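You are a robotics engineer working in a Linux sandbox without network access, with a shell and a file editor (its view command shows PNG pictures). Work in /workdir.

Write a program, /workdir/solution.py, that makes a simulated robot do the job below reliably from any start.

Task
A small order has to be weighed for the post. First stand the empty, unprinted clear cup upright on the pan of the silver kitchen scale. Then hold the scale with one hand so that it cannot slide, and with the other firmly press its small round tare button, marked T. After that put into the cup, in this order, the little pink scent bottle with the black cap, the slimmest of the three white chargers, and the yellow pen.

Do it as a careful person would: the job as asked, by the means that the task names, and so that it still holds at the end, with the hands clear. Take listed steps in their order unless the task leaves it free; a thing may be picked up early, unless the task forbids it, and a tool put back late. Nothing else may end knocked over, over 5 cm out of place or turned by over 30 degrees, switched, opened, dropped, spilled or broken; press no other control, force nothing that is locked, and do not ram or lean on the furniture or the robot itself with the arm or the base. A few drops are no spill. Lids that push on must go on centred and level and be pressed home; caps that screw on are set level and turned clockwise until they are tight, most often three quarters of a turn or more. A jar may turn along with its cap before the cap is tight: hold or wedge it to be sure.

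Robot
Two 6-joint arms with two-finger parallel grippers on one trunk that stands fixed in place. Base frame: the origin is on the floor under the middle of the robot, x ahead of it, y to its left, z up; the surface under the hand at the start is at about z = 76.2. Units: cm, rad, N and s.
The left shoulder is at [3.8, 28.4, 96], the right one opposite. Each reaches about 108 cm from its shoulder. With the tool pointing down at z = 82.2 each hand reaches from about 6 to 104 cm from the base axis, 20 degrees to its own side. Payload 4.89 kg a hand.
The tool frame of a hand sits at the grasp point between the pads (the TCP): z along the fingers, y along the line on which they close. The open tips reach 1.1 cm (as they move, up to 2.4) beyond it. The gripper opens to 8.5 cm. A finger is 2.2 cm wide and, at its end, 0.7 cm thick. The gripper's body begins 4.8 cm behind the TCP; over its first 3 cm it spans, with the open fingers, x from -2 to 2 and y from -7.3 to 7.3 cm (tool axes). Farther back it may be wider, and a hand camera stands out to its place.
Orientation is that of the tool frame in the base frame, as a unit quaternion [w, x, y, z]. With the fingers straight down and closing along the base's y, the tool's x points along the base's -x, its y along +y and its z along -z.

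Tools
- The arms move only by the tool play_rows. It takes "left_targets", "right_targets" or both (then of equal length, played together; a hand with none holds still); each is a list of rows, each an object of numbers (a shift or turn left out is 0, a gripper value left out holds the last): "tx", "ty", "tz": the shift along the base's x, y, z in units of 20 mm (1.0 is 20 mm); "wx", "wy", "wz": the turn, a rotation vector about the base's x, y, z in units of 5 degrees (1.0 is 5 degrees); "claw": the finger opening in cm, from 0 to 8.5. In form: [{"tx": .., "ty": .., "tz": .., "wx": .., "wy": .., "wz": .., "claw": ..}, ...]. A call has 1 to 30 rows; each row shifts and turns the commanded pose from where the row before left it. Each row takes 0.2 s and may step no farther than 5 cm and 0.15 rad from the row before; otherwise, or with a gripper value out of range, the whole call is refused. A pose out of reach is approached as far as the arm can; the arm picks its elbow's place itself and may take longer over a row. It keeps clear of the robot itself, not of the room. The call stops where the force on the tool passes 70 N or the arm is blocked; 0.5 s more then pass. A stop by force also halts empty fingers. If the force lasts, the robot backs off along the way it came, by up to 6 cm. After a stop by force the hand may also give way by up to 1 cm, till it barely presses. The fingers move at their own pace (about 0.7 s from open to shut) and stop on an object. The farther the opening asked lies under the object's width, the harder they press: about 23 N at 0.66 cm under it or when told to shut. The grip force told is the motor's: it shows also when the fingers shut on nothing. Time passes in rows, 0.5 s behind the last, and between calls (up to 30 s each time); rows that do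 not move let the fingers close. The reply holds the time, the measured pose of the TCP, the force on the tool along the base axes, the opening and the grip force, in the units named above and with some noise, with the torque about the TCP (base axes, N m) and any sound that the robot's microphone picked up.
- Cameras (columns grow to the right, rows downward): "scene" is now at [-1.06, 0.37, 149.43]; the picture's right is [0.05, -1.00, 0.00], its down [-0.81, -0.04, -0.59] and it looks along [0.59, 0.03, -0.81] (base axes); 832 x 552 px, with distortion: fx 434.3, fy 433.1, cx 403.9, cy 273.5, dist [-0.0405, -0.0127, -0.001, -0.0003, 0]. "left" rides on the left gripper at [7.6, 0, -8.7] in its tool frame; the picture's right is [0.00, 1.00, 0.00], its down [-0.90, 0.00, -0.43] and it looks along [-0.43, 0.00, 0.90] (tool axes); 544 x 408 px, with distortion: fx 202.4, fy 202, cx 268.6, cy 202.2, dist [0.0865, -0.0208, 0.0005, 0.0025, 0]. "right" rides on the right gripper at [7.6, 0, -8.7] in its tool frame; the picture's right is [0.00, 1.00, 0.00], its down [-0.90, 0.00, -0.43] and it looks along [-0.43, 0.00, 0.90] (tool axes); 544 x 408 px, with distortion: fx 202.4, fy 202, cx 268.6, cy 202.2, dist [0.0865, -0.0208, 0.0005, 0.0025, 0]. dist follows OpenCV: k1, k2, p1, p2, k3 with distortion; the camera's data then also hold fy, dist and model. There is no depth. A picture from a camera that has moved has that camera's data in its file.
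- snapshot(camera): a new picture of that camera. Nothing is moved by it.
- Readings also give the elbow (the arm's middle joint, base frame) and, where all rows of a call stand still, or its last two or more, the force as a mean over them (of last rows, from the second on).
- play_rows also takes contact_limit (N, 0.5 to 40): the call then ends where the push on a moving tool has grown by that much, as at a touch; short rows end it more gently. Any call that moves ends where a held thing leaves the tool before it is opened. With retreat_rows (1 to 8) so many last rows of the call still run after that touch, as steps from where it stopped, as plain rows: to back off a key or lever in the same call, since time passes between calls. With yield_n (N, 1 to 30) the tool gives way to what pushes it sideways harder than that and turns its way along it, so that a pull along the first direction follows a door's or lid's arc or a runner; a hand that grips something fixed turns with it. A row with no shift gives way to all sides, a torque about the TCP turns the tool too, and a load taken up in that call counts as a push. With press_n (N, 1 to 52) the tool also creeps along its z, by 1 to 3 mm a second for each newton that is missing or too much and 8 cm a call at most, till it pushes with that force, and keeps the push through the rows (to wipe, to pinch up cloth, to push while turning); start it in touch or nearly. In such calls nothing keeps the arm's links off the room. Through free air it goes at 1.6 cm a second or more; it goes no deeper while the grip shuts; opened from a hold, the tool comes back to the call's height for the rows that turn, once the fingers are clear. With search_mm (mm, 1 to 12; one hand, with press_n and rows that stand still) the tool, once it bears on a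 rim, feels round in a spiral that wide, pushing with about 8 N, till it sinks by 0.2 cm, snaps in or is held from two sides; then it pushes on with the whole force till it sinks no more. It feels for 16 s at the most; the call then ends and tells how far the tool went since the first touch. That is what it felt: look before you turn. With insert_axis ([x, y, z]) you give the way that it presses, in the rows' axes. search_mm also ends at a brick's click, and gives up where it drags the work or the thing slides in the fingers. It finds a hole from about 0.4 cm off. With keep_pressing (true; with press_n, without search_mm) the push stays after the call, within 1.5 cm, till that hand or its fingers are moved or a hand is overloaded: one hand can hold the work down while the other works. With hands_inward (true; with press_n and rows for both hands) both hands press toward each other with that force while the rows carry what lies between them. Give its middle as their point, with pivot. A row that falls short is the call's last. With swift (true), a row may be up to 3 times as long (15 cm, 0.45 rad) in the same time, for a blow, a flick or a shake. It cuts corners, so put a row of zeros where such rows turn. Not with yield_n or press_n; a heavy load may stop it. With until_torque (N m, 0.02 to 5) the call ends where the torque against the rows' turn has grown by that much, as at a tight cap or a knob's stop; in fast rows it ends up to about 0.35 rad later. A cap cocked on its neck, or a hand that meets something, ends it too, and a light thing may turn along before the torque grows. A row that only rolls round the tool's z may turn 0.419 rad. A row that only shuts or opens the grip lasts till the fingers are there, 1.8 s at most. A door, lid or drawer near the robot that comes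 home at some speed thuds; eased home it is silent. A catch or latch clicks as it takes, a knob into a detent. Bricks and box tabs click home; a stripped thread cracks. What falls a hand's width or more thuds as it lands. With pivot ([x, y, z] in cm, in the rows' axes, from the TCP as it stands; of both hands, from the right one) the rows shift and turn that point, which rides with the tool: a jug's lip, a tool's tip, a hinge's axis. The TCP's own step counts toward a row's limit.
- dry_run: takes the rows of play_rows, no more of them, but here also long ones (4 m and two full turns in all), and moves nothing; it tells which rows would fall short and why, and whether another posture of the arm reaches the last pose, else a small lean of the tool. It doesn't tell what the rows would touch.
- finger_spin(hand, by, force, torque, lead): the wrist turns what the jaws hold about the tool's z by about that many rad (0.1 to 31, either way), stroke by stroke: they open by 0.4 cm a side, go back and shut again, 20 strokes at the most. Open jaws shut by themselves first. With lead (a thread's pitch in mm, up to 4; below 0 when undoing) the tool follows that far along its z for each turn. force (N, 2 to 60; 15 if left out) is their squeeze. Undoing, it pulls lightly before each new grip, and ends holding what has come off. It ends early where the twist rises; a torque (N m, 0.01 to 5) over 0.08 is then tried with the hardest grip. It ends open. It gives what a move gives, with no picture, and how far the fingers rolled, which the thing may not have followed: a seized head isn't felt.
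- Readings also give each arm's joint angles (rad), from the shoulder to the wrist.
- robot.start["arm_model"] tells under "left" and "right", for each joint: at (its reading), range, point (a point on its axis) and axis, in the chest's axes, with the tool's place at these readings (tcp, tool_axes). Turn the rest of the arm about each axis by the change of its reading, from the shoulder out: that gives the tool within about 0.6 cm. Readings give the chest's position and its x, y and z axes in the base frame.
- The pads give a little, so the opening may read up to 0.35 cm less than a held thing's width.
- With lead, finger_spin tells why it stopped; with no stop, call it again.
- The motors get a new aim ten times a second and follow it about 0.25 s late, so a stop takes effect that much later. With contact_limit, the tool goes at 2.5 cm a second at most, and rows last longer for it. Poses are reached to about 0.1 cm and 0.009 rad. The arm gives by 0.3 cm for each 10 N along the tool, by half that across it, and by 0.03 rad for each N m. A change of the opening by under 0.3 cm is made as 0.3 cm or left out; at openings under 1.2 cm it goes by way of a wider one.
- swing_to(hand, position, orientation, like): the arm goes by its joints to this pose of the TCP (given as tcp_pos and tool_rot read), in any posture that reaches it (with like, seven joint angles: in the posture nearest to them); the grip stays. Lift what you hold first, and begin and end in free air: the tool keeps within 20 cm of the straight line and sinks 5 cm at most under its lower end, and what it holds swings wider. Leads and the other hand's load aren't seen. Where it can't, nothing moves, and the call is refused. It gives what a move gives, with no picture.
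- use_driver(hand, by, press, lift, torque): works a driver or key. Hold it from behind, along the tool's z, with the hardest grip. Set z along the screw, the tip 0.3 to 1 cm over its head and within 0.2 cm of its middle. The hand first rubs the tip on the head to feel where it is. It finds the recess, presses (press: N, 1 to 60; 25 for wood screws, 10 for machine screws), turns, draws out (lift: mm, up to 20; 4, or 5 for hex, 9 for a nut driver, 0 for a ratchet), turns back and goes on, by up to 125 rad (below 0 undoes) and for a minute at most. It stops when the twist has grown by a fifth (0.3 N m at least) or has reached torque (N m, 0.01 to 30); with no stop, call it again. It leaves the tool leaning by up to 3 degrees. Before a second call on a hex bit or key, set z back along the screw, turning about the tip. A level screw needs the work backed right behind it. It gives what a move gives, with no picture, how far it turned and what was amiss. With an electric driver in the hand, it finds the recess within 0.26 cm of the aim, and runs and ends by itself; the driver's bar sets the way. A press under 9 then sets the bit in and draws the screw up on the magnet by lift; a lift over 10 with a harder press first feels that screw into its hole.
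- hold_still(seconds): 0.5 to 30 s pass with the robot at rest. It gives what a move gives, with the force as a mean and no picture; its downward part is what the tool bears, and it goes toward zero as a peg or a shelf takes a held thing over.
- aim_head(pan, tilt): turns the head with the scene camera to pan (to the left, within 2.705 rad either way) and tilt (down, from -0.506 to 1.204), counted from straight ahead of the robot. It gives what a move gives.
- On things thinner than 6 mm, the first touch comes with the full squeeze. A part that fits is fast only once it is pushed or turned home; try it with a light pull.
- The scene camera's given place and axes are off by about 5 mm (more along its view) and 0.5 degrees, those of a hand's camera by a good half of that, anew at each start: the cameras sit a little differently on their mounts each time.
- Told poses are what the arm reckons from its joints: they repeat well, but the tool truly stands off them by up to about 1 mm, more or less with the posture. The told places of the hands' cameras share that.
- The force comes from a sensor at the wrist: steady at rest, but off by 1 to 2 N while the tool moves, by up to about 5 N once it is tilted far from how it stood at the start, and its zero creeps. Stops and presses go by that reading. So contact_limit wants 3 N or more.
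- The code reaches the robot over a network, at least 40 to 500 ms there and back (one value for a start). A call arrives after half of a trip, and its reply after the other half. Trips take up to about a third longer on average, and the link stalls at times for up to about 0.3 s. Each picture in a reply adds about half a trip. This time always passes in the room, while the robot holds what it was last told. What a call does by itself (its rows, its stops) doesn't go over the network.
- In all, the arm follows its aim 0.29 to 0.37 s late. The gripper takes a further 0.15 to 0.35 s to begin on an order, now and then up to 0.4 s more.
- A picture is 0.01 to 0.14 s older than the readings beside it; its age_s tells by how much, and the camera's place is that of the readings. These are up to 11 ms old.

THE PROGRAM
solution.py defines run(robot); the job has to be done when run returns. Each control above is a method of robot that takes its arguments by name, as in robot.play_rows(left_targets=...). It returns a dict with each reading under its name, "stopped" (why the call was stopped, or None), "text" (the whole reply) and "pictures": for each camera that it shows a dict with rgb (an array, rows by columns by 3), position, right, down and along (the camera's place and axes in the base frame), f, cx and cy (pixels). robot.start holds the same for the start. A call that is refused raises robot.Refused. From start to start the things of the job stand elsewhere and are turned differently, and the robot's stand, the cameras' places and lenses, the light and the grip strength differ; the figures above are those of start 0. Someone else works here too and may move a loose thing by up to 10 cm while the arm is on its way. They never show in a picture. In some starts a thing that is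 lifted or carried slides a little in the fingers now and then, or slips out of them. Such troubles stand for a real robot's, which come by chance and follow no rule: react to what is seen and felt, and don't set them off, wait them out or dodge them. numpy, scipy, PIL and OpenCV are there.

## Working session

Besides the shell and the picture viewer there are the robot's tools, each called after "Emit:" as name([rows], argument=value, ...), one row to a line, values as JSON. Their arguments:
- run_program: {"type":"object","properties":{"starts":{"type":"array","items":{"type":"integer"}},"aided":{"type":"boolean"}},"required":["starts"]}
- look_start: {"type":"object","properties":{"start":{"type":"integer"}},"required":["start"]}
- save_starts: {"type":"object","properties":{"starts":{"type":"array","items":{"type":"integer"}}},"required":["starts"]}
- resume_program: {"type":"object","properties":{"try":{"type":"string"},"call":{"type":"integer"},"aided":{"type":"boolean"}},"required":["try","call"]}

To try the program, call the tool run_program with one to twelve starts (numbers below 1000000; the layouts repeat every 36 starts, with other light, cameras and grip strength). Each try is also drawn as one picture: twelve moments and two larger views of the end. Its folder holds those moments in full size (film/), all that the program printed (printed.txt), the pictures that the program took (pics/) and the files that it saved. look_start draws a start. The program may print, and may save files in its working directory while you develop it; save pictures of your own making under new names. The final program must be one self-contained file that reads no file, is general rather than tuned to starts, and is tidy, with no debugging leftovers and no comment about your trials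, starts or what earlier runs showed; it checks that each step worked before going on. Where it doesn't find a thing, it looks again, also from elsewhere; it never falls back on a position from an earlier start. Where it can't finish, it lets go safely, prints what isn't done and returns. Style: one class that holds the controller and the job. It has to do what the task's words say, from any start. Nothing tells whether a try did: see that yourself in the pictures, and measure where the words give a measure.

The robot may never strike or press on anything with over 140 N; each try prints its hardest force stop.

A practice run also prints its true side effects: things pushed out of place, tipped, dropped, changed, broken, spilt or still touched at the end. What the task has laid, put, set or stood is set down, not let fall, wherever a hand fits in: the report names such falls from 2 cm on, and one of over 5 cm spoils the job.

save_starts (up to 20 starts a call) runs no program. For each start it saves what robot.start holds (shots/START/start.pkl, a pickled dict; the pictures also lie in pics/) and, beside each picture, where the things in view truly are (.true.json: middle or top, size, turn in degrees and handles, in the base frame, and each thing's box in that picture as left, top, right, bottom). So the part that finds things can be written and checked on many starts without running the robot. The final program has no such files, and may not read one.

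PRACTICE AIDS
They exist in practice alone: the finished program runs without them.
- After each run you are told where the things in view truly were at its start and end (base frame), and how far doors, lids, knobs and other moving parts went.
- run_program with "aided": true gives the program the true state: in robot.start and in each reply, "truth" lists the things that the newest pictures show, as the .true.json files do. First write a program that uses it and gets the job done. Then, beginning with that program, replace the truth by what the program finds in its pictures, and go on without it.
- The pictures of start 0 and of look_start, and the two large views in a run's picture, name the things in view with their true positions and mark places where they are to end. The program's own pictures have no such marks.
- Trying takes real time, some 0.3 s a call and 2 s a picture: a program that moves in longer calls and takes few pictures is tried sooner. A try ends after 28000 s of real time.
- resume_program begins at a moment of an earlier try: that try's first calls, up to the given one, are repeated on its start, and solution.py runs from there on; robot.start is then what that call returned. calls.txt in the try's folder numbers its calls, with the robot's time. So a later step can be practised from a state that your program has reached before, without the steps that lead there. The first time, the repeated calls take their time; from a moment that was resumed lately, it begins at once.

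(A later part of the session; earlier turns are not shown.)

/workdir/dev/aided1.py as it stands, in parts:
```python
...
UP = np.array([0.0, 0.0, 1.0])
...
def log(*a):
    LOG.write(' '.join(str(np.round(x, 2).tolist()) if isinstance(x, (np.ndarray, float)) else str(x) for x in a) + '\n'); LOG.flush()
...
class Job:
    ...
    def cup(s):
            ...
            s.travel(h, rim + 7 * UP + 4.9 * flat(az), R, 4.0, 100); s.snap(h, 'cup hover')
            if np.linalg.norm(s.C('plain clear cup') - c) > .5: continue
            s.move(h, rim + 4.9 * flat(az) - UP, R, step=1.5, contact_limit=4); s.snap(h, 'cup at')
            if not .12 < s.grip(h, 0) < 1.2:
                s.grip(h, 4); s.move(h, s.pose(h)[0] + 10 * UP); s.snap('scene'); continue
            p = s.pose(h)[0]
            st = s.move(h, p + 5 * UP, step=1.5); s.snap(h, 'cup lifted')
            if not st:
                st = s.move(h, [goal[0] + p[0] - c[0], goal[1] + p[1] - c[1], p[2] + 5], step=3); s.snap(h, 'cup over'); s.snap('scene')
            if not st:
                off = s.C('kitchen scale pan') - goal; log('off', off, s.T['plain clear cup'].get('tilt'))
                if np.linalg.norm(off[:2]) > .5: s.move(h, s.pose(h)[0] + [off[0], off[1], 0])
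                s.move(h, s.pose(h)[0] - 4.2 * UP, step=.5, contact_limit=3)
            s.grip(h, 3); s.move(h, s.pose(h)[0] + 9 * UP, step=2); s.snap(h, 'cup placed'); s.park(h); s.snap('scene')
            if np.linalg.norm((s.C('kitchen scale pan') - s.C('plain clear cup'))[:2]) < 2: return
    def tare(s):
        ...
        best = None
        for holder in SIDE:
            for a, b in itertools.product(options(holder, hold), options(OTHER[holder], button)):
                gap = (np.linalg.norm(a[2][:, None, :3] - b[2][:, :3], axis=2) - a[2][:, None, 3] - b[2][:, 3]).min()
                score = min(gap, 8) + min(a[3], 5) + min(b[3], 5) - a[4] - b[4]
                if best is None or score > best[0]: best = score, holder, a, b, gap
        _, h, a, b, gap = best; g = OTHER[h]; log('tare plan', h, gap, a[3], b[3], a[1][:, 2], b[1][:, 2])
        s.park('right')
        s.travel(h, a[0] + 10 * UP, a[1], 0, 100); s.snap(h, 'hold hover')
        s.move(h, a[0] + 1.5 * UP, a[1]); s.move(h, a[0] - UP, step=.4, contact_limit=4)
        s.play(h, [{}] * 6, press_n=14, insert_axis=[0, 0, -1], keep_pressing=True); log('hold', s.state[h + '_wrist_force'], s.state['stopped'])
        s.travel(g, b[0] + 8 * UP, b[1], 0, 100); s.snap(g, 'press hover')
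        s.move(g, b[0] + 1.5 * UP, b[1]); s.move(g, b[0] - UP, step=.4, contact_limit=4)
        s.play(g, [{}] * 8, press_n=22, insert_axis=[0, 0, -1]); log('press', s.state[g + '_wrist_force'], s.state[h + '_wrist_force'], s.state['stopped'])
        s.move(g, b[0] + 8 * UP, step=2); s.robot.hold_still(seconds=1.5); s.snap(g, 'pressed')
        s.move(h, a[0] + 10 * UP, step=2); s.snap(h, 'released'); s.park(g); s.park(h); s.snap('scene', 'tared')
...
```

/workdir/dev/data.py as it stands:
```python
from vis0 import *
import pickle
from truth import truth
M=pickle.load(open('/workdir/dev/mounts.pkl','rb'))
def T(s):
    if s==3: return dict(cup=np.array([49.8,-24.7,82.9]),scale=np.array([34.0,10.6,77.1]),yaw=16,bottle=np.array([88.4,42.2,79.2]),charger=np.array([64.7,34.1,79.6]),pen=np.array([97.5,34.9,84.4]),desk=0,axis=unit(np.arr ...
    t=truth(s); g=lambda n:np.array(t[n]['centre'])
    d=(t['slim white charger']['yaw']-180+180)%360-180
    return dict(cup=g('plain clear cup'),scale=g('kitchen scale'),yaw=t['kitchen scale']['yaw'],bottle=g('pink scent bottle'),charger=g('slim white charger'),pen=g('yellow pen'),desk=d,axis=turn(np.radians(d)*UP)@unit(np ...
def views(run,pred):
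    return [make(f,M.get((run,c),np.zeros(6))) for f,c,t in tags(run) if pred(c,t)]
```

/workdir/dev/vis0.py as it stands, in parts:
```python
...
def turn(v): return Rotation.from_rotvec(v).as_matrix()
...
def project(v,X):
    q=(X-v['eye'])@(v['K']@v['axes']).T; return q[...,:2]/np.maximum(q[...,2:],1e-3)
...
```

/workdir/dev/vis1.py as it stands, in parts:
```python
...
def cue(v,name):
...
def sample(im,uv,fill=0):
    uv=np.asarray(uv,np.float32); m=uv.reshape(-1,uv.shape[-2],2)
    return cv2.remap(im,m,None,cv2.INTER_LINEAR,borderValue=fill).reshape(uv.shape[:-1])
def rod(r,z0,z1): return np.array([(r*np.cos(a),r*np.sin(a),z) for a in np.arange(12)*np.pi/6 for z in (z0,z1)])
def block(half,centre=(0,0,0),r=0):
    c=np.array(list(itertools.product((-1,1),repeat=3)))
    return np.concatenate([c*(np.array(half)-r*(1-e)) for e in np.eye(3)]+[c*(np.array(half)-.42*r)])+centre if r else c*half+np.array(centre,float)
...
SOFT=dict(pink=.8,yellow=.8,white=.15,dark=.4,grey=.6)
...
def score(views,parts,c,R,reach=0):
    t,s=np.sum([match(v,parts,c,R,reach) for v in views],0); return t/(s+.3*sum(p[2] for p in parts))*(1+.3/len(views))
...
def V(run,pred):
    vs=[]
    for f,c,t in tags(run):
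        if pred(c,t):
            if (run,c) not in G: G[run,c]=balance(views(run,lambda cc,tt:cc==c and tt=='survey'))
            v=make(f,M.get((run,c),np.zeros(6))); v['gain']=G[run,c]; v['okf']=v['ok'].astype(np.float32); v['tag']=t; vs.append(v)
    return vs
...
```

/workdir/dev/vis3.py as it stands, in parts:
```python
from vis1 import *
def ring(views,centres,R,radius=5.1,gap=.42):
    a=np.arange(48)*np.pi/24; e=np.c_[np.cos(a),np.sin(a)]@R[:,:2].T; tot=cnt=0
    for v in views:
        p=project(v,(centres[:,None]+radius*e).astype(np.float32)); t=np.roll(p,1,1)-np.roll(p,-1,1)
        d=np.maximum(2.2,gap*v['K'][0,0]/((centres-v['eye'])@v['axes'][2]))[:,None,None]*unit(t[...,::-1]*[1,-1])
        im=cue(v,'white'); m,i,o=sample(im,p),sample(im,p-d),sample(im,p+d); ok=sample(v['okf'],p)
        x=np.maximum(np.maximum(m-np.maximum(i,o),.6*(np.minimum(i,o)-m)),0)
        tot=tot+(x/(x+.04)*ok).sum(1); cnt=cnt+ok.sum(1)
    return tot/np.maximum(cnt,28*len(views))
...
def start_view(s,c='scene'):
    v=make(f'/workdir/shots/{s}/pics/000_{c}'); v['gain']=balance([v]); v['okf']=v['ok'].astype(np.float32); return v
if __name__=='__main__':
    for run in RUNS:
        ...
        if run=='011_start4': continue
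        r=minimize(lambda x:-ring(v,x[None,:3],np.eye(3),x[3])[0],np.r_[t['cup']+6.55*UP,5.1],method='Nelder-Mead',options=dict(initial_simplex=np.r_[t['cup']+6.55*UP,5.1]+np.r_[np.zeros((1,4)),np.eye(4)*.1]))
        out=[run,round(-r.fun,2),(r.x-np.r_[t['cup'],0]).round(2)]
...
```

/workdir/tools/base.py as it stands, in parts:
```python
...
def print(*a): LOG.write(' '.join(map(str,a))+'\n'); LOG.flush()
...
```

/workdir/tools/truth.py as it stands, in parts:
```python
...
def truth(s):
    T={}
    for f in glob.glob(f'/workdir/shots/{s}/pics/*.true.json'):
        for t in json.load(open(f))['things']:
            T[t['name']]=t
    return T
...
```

View /workdir/view/a.png

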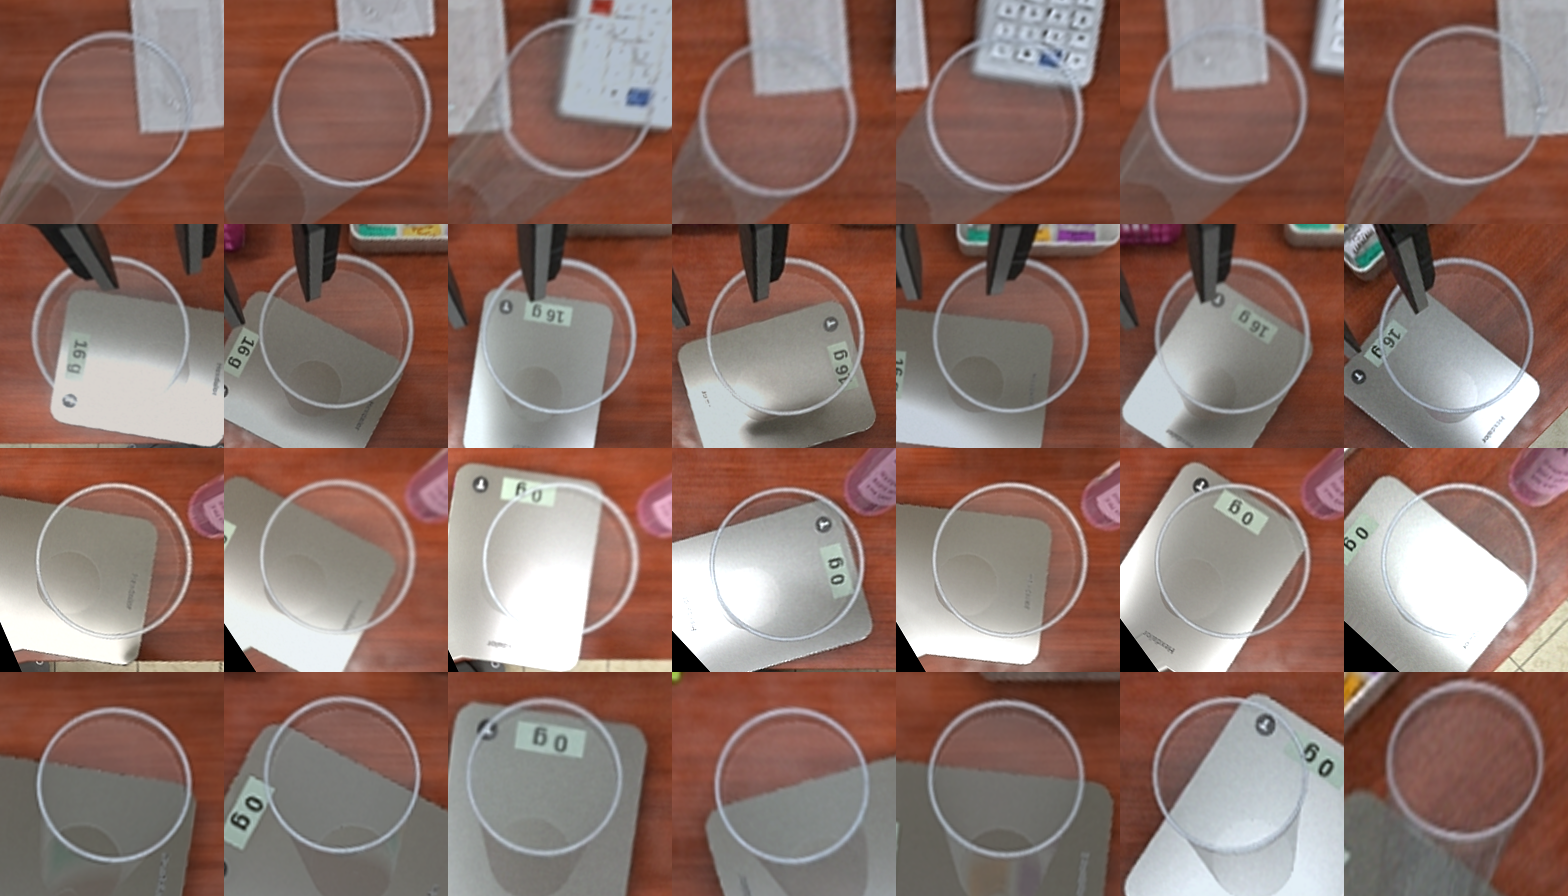

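```bash
cd /workdir/dev && python3 - <<'E'
s=open('vis3.py').read()
s=s.replace("radius=5.1,gap=.42","radius=5.3,gap=.45").replace("89.45","89.55").replace("91.25","91.35")
s=s.replace("""        x=np.maximum(np.maximum(m-np.maximum(i,o),.6*(np.minimum(i,o)-m)),0)
        tot=tot+(x/(x+.04)*ok).sum(1); cnt=cnt+ok.sum(1)""","""        x=np.maximum(abs(m-(i+o)/2)-.3*abs(i-o),0); rough=sum(abs(np.roll(k,1,1)-np.roll(k,-1,1)) for k in (m,i,o))
        tot=tot+(x/(x+.02+.5*rough)*ok*np.clip(m*5-1.2,0,1)).sum(1); cnt=cnt+ok.sum(1)""")
s=s.replace("im=cue(v,'white')","im=cue(v,'blue')")
open('vis3.py','w').write(s)
s=open('vis1.py').read()
s=s.replace("          'dark':","          'blue':lambda:np.log(b*2)/2.1,\n          'dark':")
open('vis1.py','w').write(s)
E
python3 vis3.py
```

```text
011_start0 0.49 [-0.17  0.13  6.78  5.18] cup placed 0.38 [ 0.2 -0. ] 0.14 over cup 0.62 [-0. -0.] 0.16 tared 0.77 [-0. -0.] 0.16
011_start1 0.73 [0.09 0.02 6.53 5.37] cup placed 0.66 [ 0.4 -0. ] 0.17 over cup 0.6 [ 0.2 -0. ] 0.17 tared 0.71 [ 0.6 -0.4] 0.17
011_start2 0.72 [-0.01 -0.02  6.54  5.37] cup placed 0.54 [-0.   0.2] 0.16 over cup 0.53 [-0.   0.2] 0.16 tared 0.6 [0.4 1.2] 0.13
011_start3 0.43 [0.01 0.01 6.63 5.27] cup placed 0.4 [ 0.2 -0. ] 0.17 over cup 0.54 [-0.4 -0.2] 0.18 tared 0.78 [-0.2 -0.6] 0.16
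011_start6 0.64 [-0.11  0.    7.01  5.27] cup placed 0.7 [-0.  -0.2] 0.17 over cup 0.61 [-0. -0.] 0.19 tared 0.75 [0.4 0.2] 0.2
011_start8 0.72 [-0.06  0.05  6.77  5.3 ] cup placed 0.57 [-0.  0.] 0.2 over cup 0.42 [-0.  0.] 0.18 tared 0.4 [0.8 0.2] 0.14
011_start17 0.7 [0.1  0.1  6.59 5.39] cup placed 0.53 [ 0. -0.] 0.23 over cup 0.37 [ 0.  -0.2] 0.23 tared 0.78 [ 1.6 -0.6] 0.18
0 0.63 0.29 [ 0.2 -0.2]; 1 0.68 0.30 [ 0.2 -1. ]; 2 0.69 0.32 [0.7 0.7]; 3 0.59 0.28 [ 50.  -25.3]; 4 0.41 0.33 [ 0.9 -1. ]; 5 0.83 0.30 [ 30.4 -30.2]; 6 0.56 0.35 [ 0.4 -0.3]; 7 0.78 0.30 [ 44.7 -27.1]; 8 0.76 0.31 [0.4 0.1]; 9 0.55 0.27 [-0.6  0.7]; 10 0.77 0.31 [0.2 0.5]; 11 0.79 0.28 [ 26.5 -31.3]; 12 0.59 0.28 [-0.2  0.4]; 13 0.81 0.31 [ 0.1 -0.6]; 14 0.53 0.29 [0.4 0.5]; 15 0.66 0.30 [ 0.1 -0.4]; 16 0.75 0.32 [ 46.1 -26.4]; 17 0.29 0.28 [-53.5  -3.6]; 18 0.54 0.32 [ 0.6 -0.8]; 19 0.76 0.29 [ 34.6 -14.1]; 20 0.55 0.32 [ 0.3 -0.5]; 21 0.81 0.30 [ 27.9 -26.4]; 22 0.79 0.32 [0.6 0.1]; 23 0.76 0.31 [ 0.6 -0.6]; 24 0.61 0.31 [ 37.7 -20.8]; 25 0.57 0.32 [0.8 0.3]; 26 0.62 0.30 [ 0.3 -0.7]; 27 0.73 0.33 [-0.5  0.1]; 28 0.81 0.32 [-0.9  0.2]; 29 0.82 0.29 [0.6 0.3]; 30 0.75 0.30 [ 0.4 -0.1]; 31 0.78 0.34 [ 0.1 -0.5]; 32 0.74 0.31 [ 37.7 -37.9]; 33 0.81 0.30 [-0.4  0.7]; 34 0.72 0.31 [-1.2  0.7]; 35 0.62 0.32 [-0.3  0.3]; 0.6511716842651367
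```

```bash
cd /workdir/dev && cat > vis4.py <<'E'
from vis3 import *
import vis1
def plate(hx,hy,r,zs):
    a=np.arange(16)*np.pi/8+np.pi/16
    return np.array([(np.sign(c)*(hx-r)+r*c,np.sign(s)*(hy-r)+r*s,z) for c,s in zip(np.cos(a),np.sin(a)) for z in zs])
SC=[(plate(8.5,11,2,(-.3,0)),'grey',1),(rod(1.0,0,.3)+[5.4,-8.7,0],'ink',.4),(block((2.9,1.3,0),(-.9,-8.7,0)),'green',.3)]
vis1.SOFT.update(ink=.15,green=.4)
def extra(v):
    r,g,b=np.moveaxis((cv2.GaussianBlur(v['rgb'].astype(np.float32),(0,0),.5)+4)*v['gain'],2,0)
    v['ink']=(1-cue(v,'white')).astype(np.float32); v['green']=np.clip(np.log(g/r)/.08+.3,0,1).astype(np.float32)
    return v
def fit3(views,parts,c,yaw,stages=(.8,.25,0)):
    x=np.r_[c[:2],yaw]
    for reach in stages:
        r=minimize(lambda x:-score(views,parts,np.r_[x[:2],78],turn(x[2]*UP),reach),x,method='Nelder-Mead',options=dict(initial_simplex=x+np.r_[np.zeros((1,3)),np.diag([1,1,.1])*(.15+reach)],maxfev=120,xatol=.005,fatol=.002)); x=r.x
    return -r.fun,np.r_[x[:2],78],x[2]
def scale(views,lo,hi):
    g=np.stack(np.meshgrid(np.arange(lo[0],hi[0],.5),np.arange(lo[1],hi[1],.5),[78],indexing='ij'),-1)[:,:,0]
    top=sum(sample(cue(v,'grey')*v['okf'],project(v,g)) for v in views)/(sum(sample(v['okf'],project(v,g)) for v in views)+.01)
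    k=np.stack(np.meshgrid(*[np.arange(-16,16.1,.5)]*2,[0],indexing='ij'),-1)[:,:,0]; yaws=np.radians(np.arange(0,180,6)); S=[]
    for a in yaws:
        d=np.max(abs(k@turn(a*UP))[...,:2]-[8.5,11],-1); i,e,o=d<-2,(d<0)&(d>=-2),(d>0)&(d<2)
        S.append(cv2.filter2D(top,-1,(.5*i/i.sum()+.5*e/e.sum()-.7*o/o.sum()).astype(np.float32)))
    S=np.array(S); out=[]
    for _ in range(4):
        a,i,j=np.unravel_index(S.argmax(),S.shape); s0=S[a,i,j]; S[:,max(0,i-10):i+10,max(0,j-10):j+10]=-1
        out+=[fit3(views,SC,g[i,j],yaws[a]+k)+(s0,) for k in (0,np.pi)]
    return sorted(out,key=lambda f:-f[0])
def rep(o,c,yaw): 
    b=o[0]; return '%.2f %s %.1f (%.2f; flip %.2f other %.2f)'%(b[0],(b[1]-c)[:2].round(2),(np.degrees(b[2])-yaw+180)%360-180,b[3],max([f[0] for f in o[1:] if np.linalg.norm(f[1]-b[1])<4 and np.cos(f[2]-b[2])<0]+[0]),max([f[0] for f in o if np.linalg.norm(f[1]-b[1])>=4]+[0]))
if __name__=='__main__':
    for s in range(36):
        t0=time.time(); o=scale([extra(start_view(s))],(5,-75),(110,50)); tr=truth(s).get('kitchen scale')
        print(s,rep(o,np.array(tr['centre'] if tr else [0,0,0]),tr['yaw'] if tr else 0))
    print(time.time()-t0)
    for run in RUNS:
        t=T(int(run[9:]))
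        for tag in ('scale','cup over','hold hover','press hover'):
            v=extra(V(run,lambda c,g:g==tag)[0]); print(run[9:],tag,rep(scale([v],t['scale']-28,t['scale']+28),t['scale'],t['yaw']))
E
python3 vis4.py
```

```text
0 0.84 [-0.14 -0.09] 179.9 (0.90; flip 0.83 other 0.53)
1 0.83 [ 0.13 -0.48] 0.1 (0.91; flip 0.72 other 0.52)
2 0.77 [0.36 1.17] 0.6 (0.86; flip 0.59 other 0.54)
3 0.78 [33.95 10.08] 16.3 (0.85; flip 0.64 other 0.50)
4 0.84 [ 0.38 -0.37] 0.7 (0.91; flip 0.81 other 0.52)
5 0.81 [32.62  8.82] -172.1 (0.93; flip 0.71 other 0.50)
6 0.82 [0.22 0.24] 0.1 (0.93; flip 0.72 other 0.50)
7 0.85 [37.25  2.09] 44.1 (0.88; flip 0.82 other 0.52)
8 0.81 [0.55 0.18] -0.4 (0.86; flip 0.61 other 0.53)
9 0.85 [-0.93  0.63] 0.2 (0.92; flip 0.63 other 0.47)
10 0.76 [0.24 0.84] -0.3 (0.85; flip 0.58 other 0.53)
11 0.83 [33.69  1.45] 100.9 (0.93; flip 0.65 other 0.53)
12 0.81 [-0.64  0.55] -179.6 (0.88; flip 0.79 other 0.51)
13 0.83 [ 0.41 -0.54] -0.6 (0.88; flip 0.70 other 0.50)
14 0.74 [0.03 1.22] 0.3 (0.90; flip 0.55 other 0.53)
15 0.79 [0.02 0.24] 1.2 (0.92; flip 0.68 other 0.52)
16 0.82 [38.49 10.75] 6.0 (0.93; flip 0.71 other 0.51)
17 0.85 [ 1.4  -0.61] 1.0 (0.92; flip 0.76 other 0.56)
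18 0.85 [ 0.48 -0.42] 179.4 (0.94; flip 0.84 other 0.54)
19 0.74 [35.25 15.36] 46.3 (0.77; flip 0.73 other 0.49)
20 0.75 [ 0.11 -0.04] -0.1 (0.95; flip 0.63 other 0.52)
21 0.84 [3.194e+01 3.000e-02] 106.7 (0.90; flip 0.66 other 0.52)
22 0.85 [0.37 0.21] 0.8 (0.93; flip 0.63 other 0.51)
23 0.67 [0.73 0.04] -179.5 (0.74; flip 0.66 other 0.56)
24 0.81 [35.99  1.49] 83.8 (0.90; flip 0.64 other 0.53)
25 0.82 [0.98 0.39] -179.4 (0.86; flip 0.80 other 0.51)
26 0.82 [ 0.07 -0.16] -179.5 (0.89; flip 0.81 other 0.51)
27 0.78 [-0.06  0.18] 179.3 (0.79; flip 0.63 other 0.54)
28 0.79 [-1.05 -0.04] -179.6 (0.87; flip 0.75 other 0.50)
29 0.82 [0.44 0.55] -179.8 (0.87; flip 0.79 other 0.50)
30 0.82 [ 0.41 -0.27] -0.7 (0.92; flip 0.62 other 0.51)
31 0.82 [0.24 0.01] -0.0 (0.98; flip 0.71 other 0.53)
32 0.72 [35.01  0.73] 62.3 (0.84; flip 0.57 other 0.51)
33 0.71 [-0.26  0.77] -179.6 (0.80; flip 0.70 other 0.53)
34 0.79 [-1.27  0.41] 0.0 (0.98; flip 0.67 other 0.48)
35 0.83 [-0.43  0.14] 179.9 (0.93; flip 0.81 other 0.50)
1.023432731628418
0 scale 0.70 [ 0.   -0.01] 0.1 (0.78; flip 0.55 other 0.46)
0 cup over 0.60 [ 0.03 -0.07] -0.2 (0.69; flip 0.49 other 0.36)
0 hold hover 0.64 [-0.03  0.02] -0.2 (0.76; flip 0.64 other 0.31)
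0 press hover 0.71 [ 0.12 -0.13] -0.0 (0.71; flip 0.70 other 0.24)
1 scale 0.79 [-0.06 -0.  ] 0.8 (0.85; flip 0.61 other 0.55)
1 cup over 0.69 [0.   0.05] -178.9 (0.77; flip 0.69 other 0.29)
1 hold hover 0.72 [-0.02  0.  ] -179.1 (0.53; flip 0.70 other 0.59)
1 press hover 0.68 [-0.04 -0.07] 0.5 (0.74; flip 0.65 other 0.29)
2 scale 0.70 [-0.09 -0.03] 0.6 (0.56; flip 0.53 other 0.46)
2 cup over 0.59 [-0.12  0.03] 0.3 (0.62; flip 0.45 other 0.44)
2 hold hover 0.54 [ 1.25 -0.22] -179.5 (0.65; flip 0.54 other 0.34)
2 press hover 0.64 [ 0.05 -0.03] 0.5 (0.69; flip 0.63 other 0.45)
3 scale 0.71 [ 0.01 -0.06] 180.0 (0.78; flip 0.68 other 0.53)
3 cup over 0.61 [-0.03 -0.04] 0.4 (0.74; flip 0.45 other 0.35)
3 hold hover 0.69 [-0.1   0.09] 1.4 (0.69; flip 0.68 other 0.30)
3 press hover 0.61 [-0.07 -0.03] 0.2 (0.72; flip 0.59 other 0.33)
4 scale 0.78 [-0.02  0.01] 0.6 (0.90; flip 0.78 other 0.47)
4 cup over 0.74 [ 0.08 -0.01] -179.9 (0.46; flip 0.74 other 0.32)
4 hold hover 0.75 [-0.14 -0.07] -179.8 (0.53; flip 0.74 other 0.24)
4 press hover 0.75 [ 0.16 -0.13] 0.2 (0.80; flip 0.73 other 0.31)
6 scale 0.79 [-0.11  0.  ] -0.1 (0.93; flip 0.63 other 0.52)
6 cup over 0.69 [-0.07 -0.02] 179.9 (0.52; flip 0.66 other 0.35)
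6 hold hover 0.78 [-0.23 -0.01] 179.9 (0.84; flip 0.76 other 0.32)
6 press hover 0.69 [ 0.08 -0.12] -0.3 (0.78; flip 0.68 other 0.33)
8 scale 0.76 [0. 0.] 0.2 (0.81; flip 0.61 other 0.54)
8 cup over 0.67 [-0.02  0.03] 0.1 (0.73; flip 0.51 other 0.32)
8 hold hover 0.64 [ 0.03 -0.01] 0.0 (0.70; flip 0.53 other 0.35)
8 press hover 0.67 [-0.05 -0.  ] 0.6 (0.73; flip 0.66 other 0.31)
17 scale 0.80 [-0.    0.04] 0.0 (0.89; flip 0.60 other 0.40)
17 cup over 0.67 [-0.08  0.13] 0.3 (0.75; flip 0.63 other 0.41)
17 hold hover 0.64 [-0.17 -0.04] 0.4 (0.72; flip 0.53 other 0.46)
17 press hover 0.68 [-0.05 -0.1 ] -179.9 (0.69; flip 0.68 other 0.35)
```

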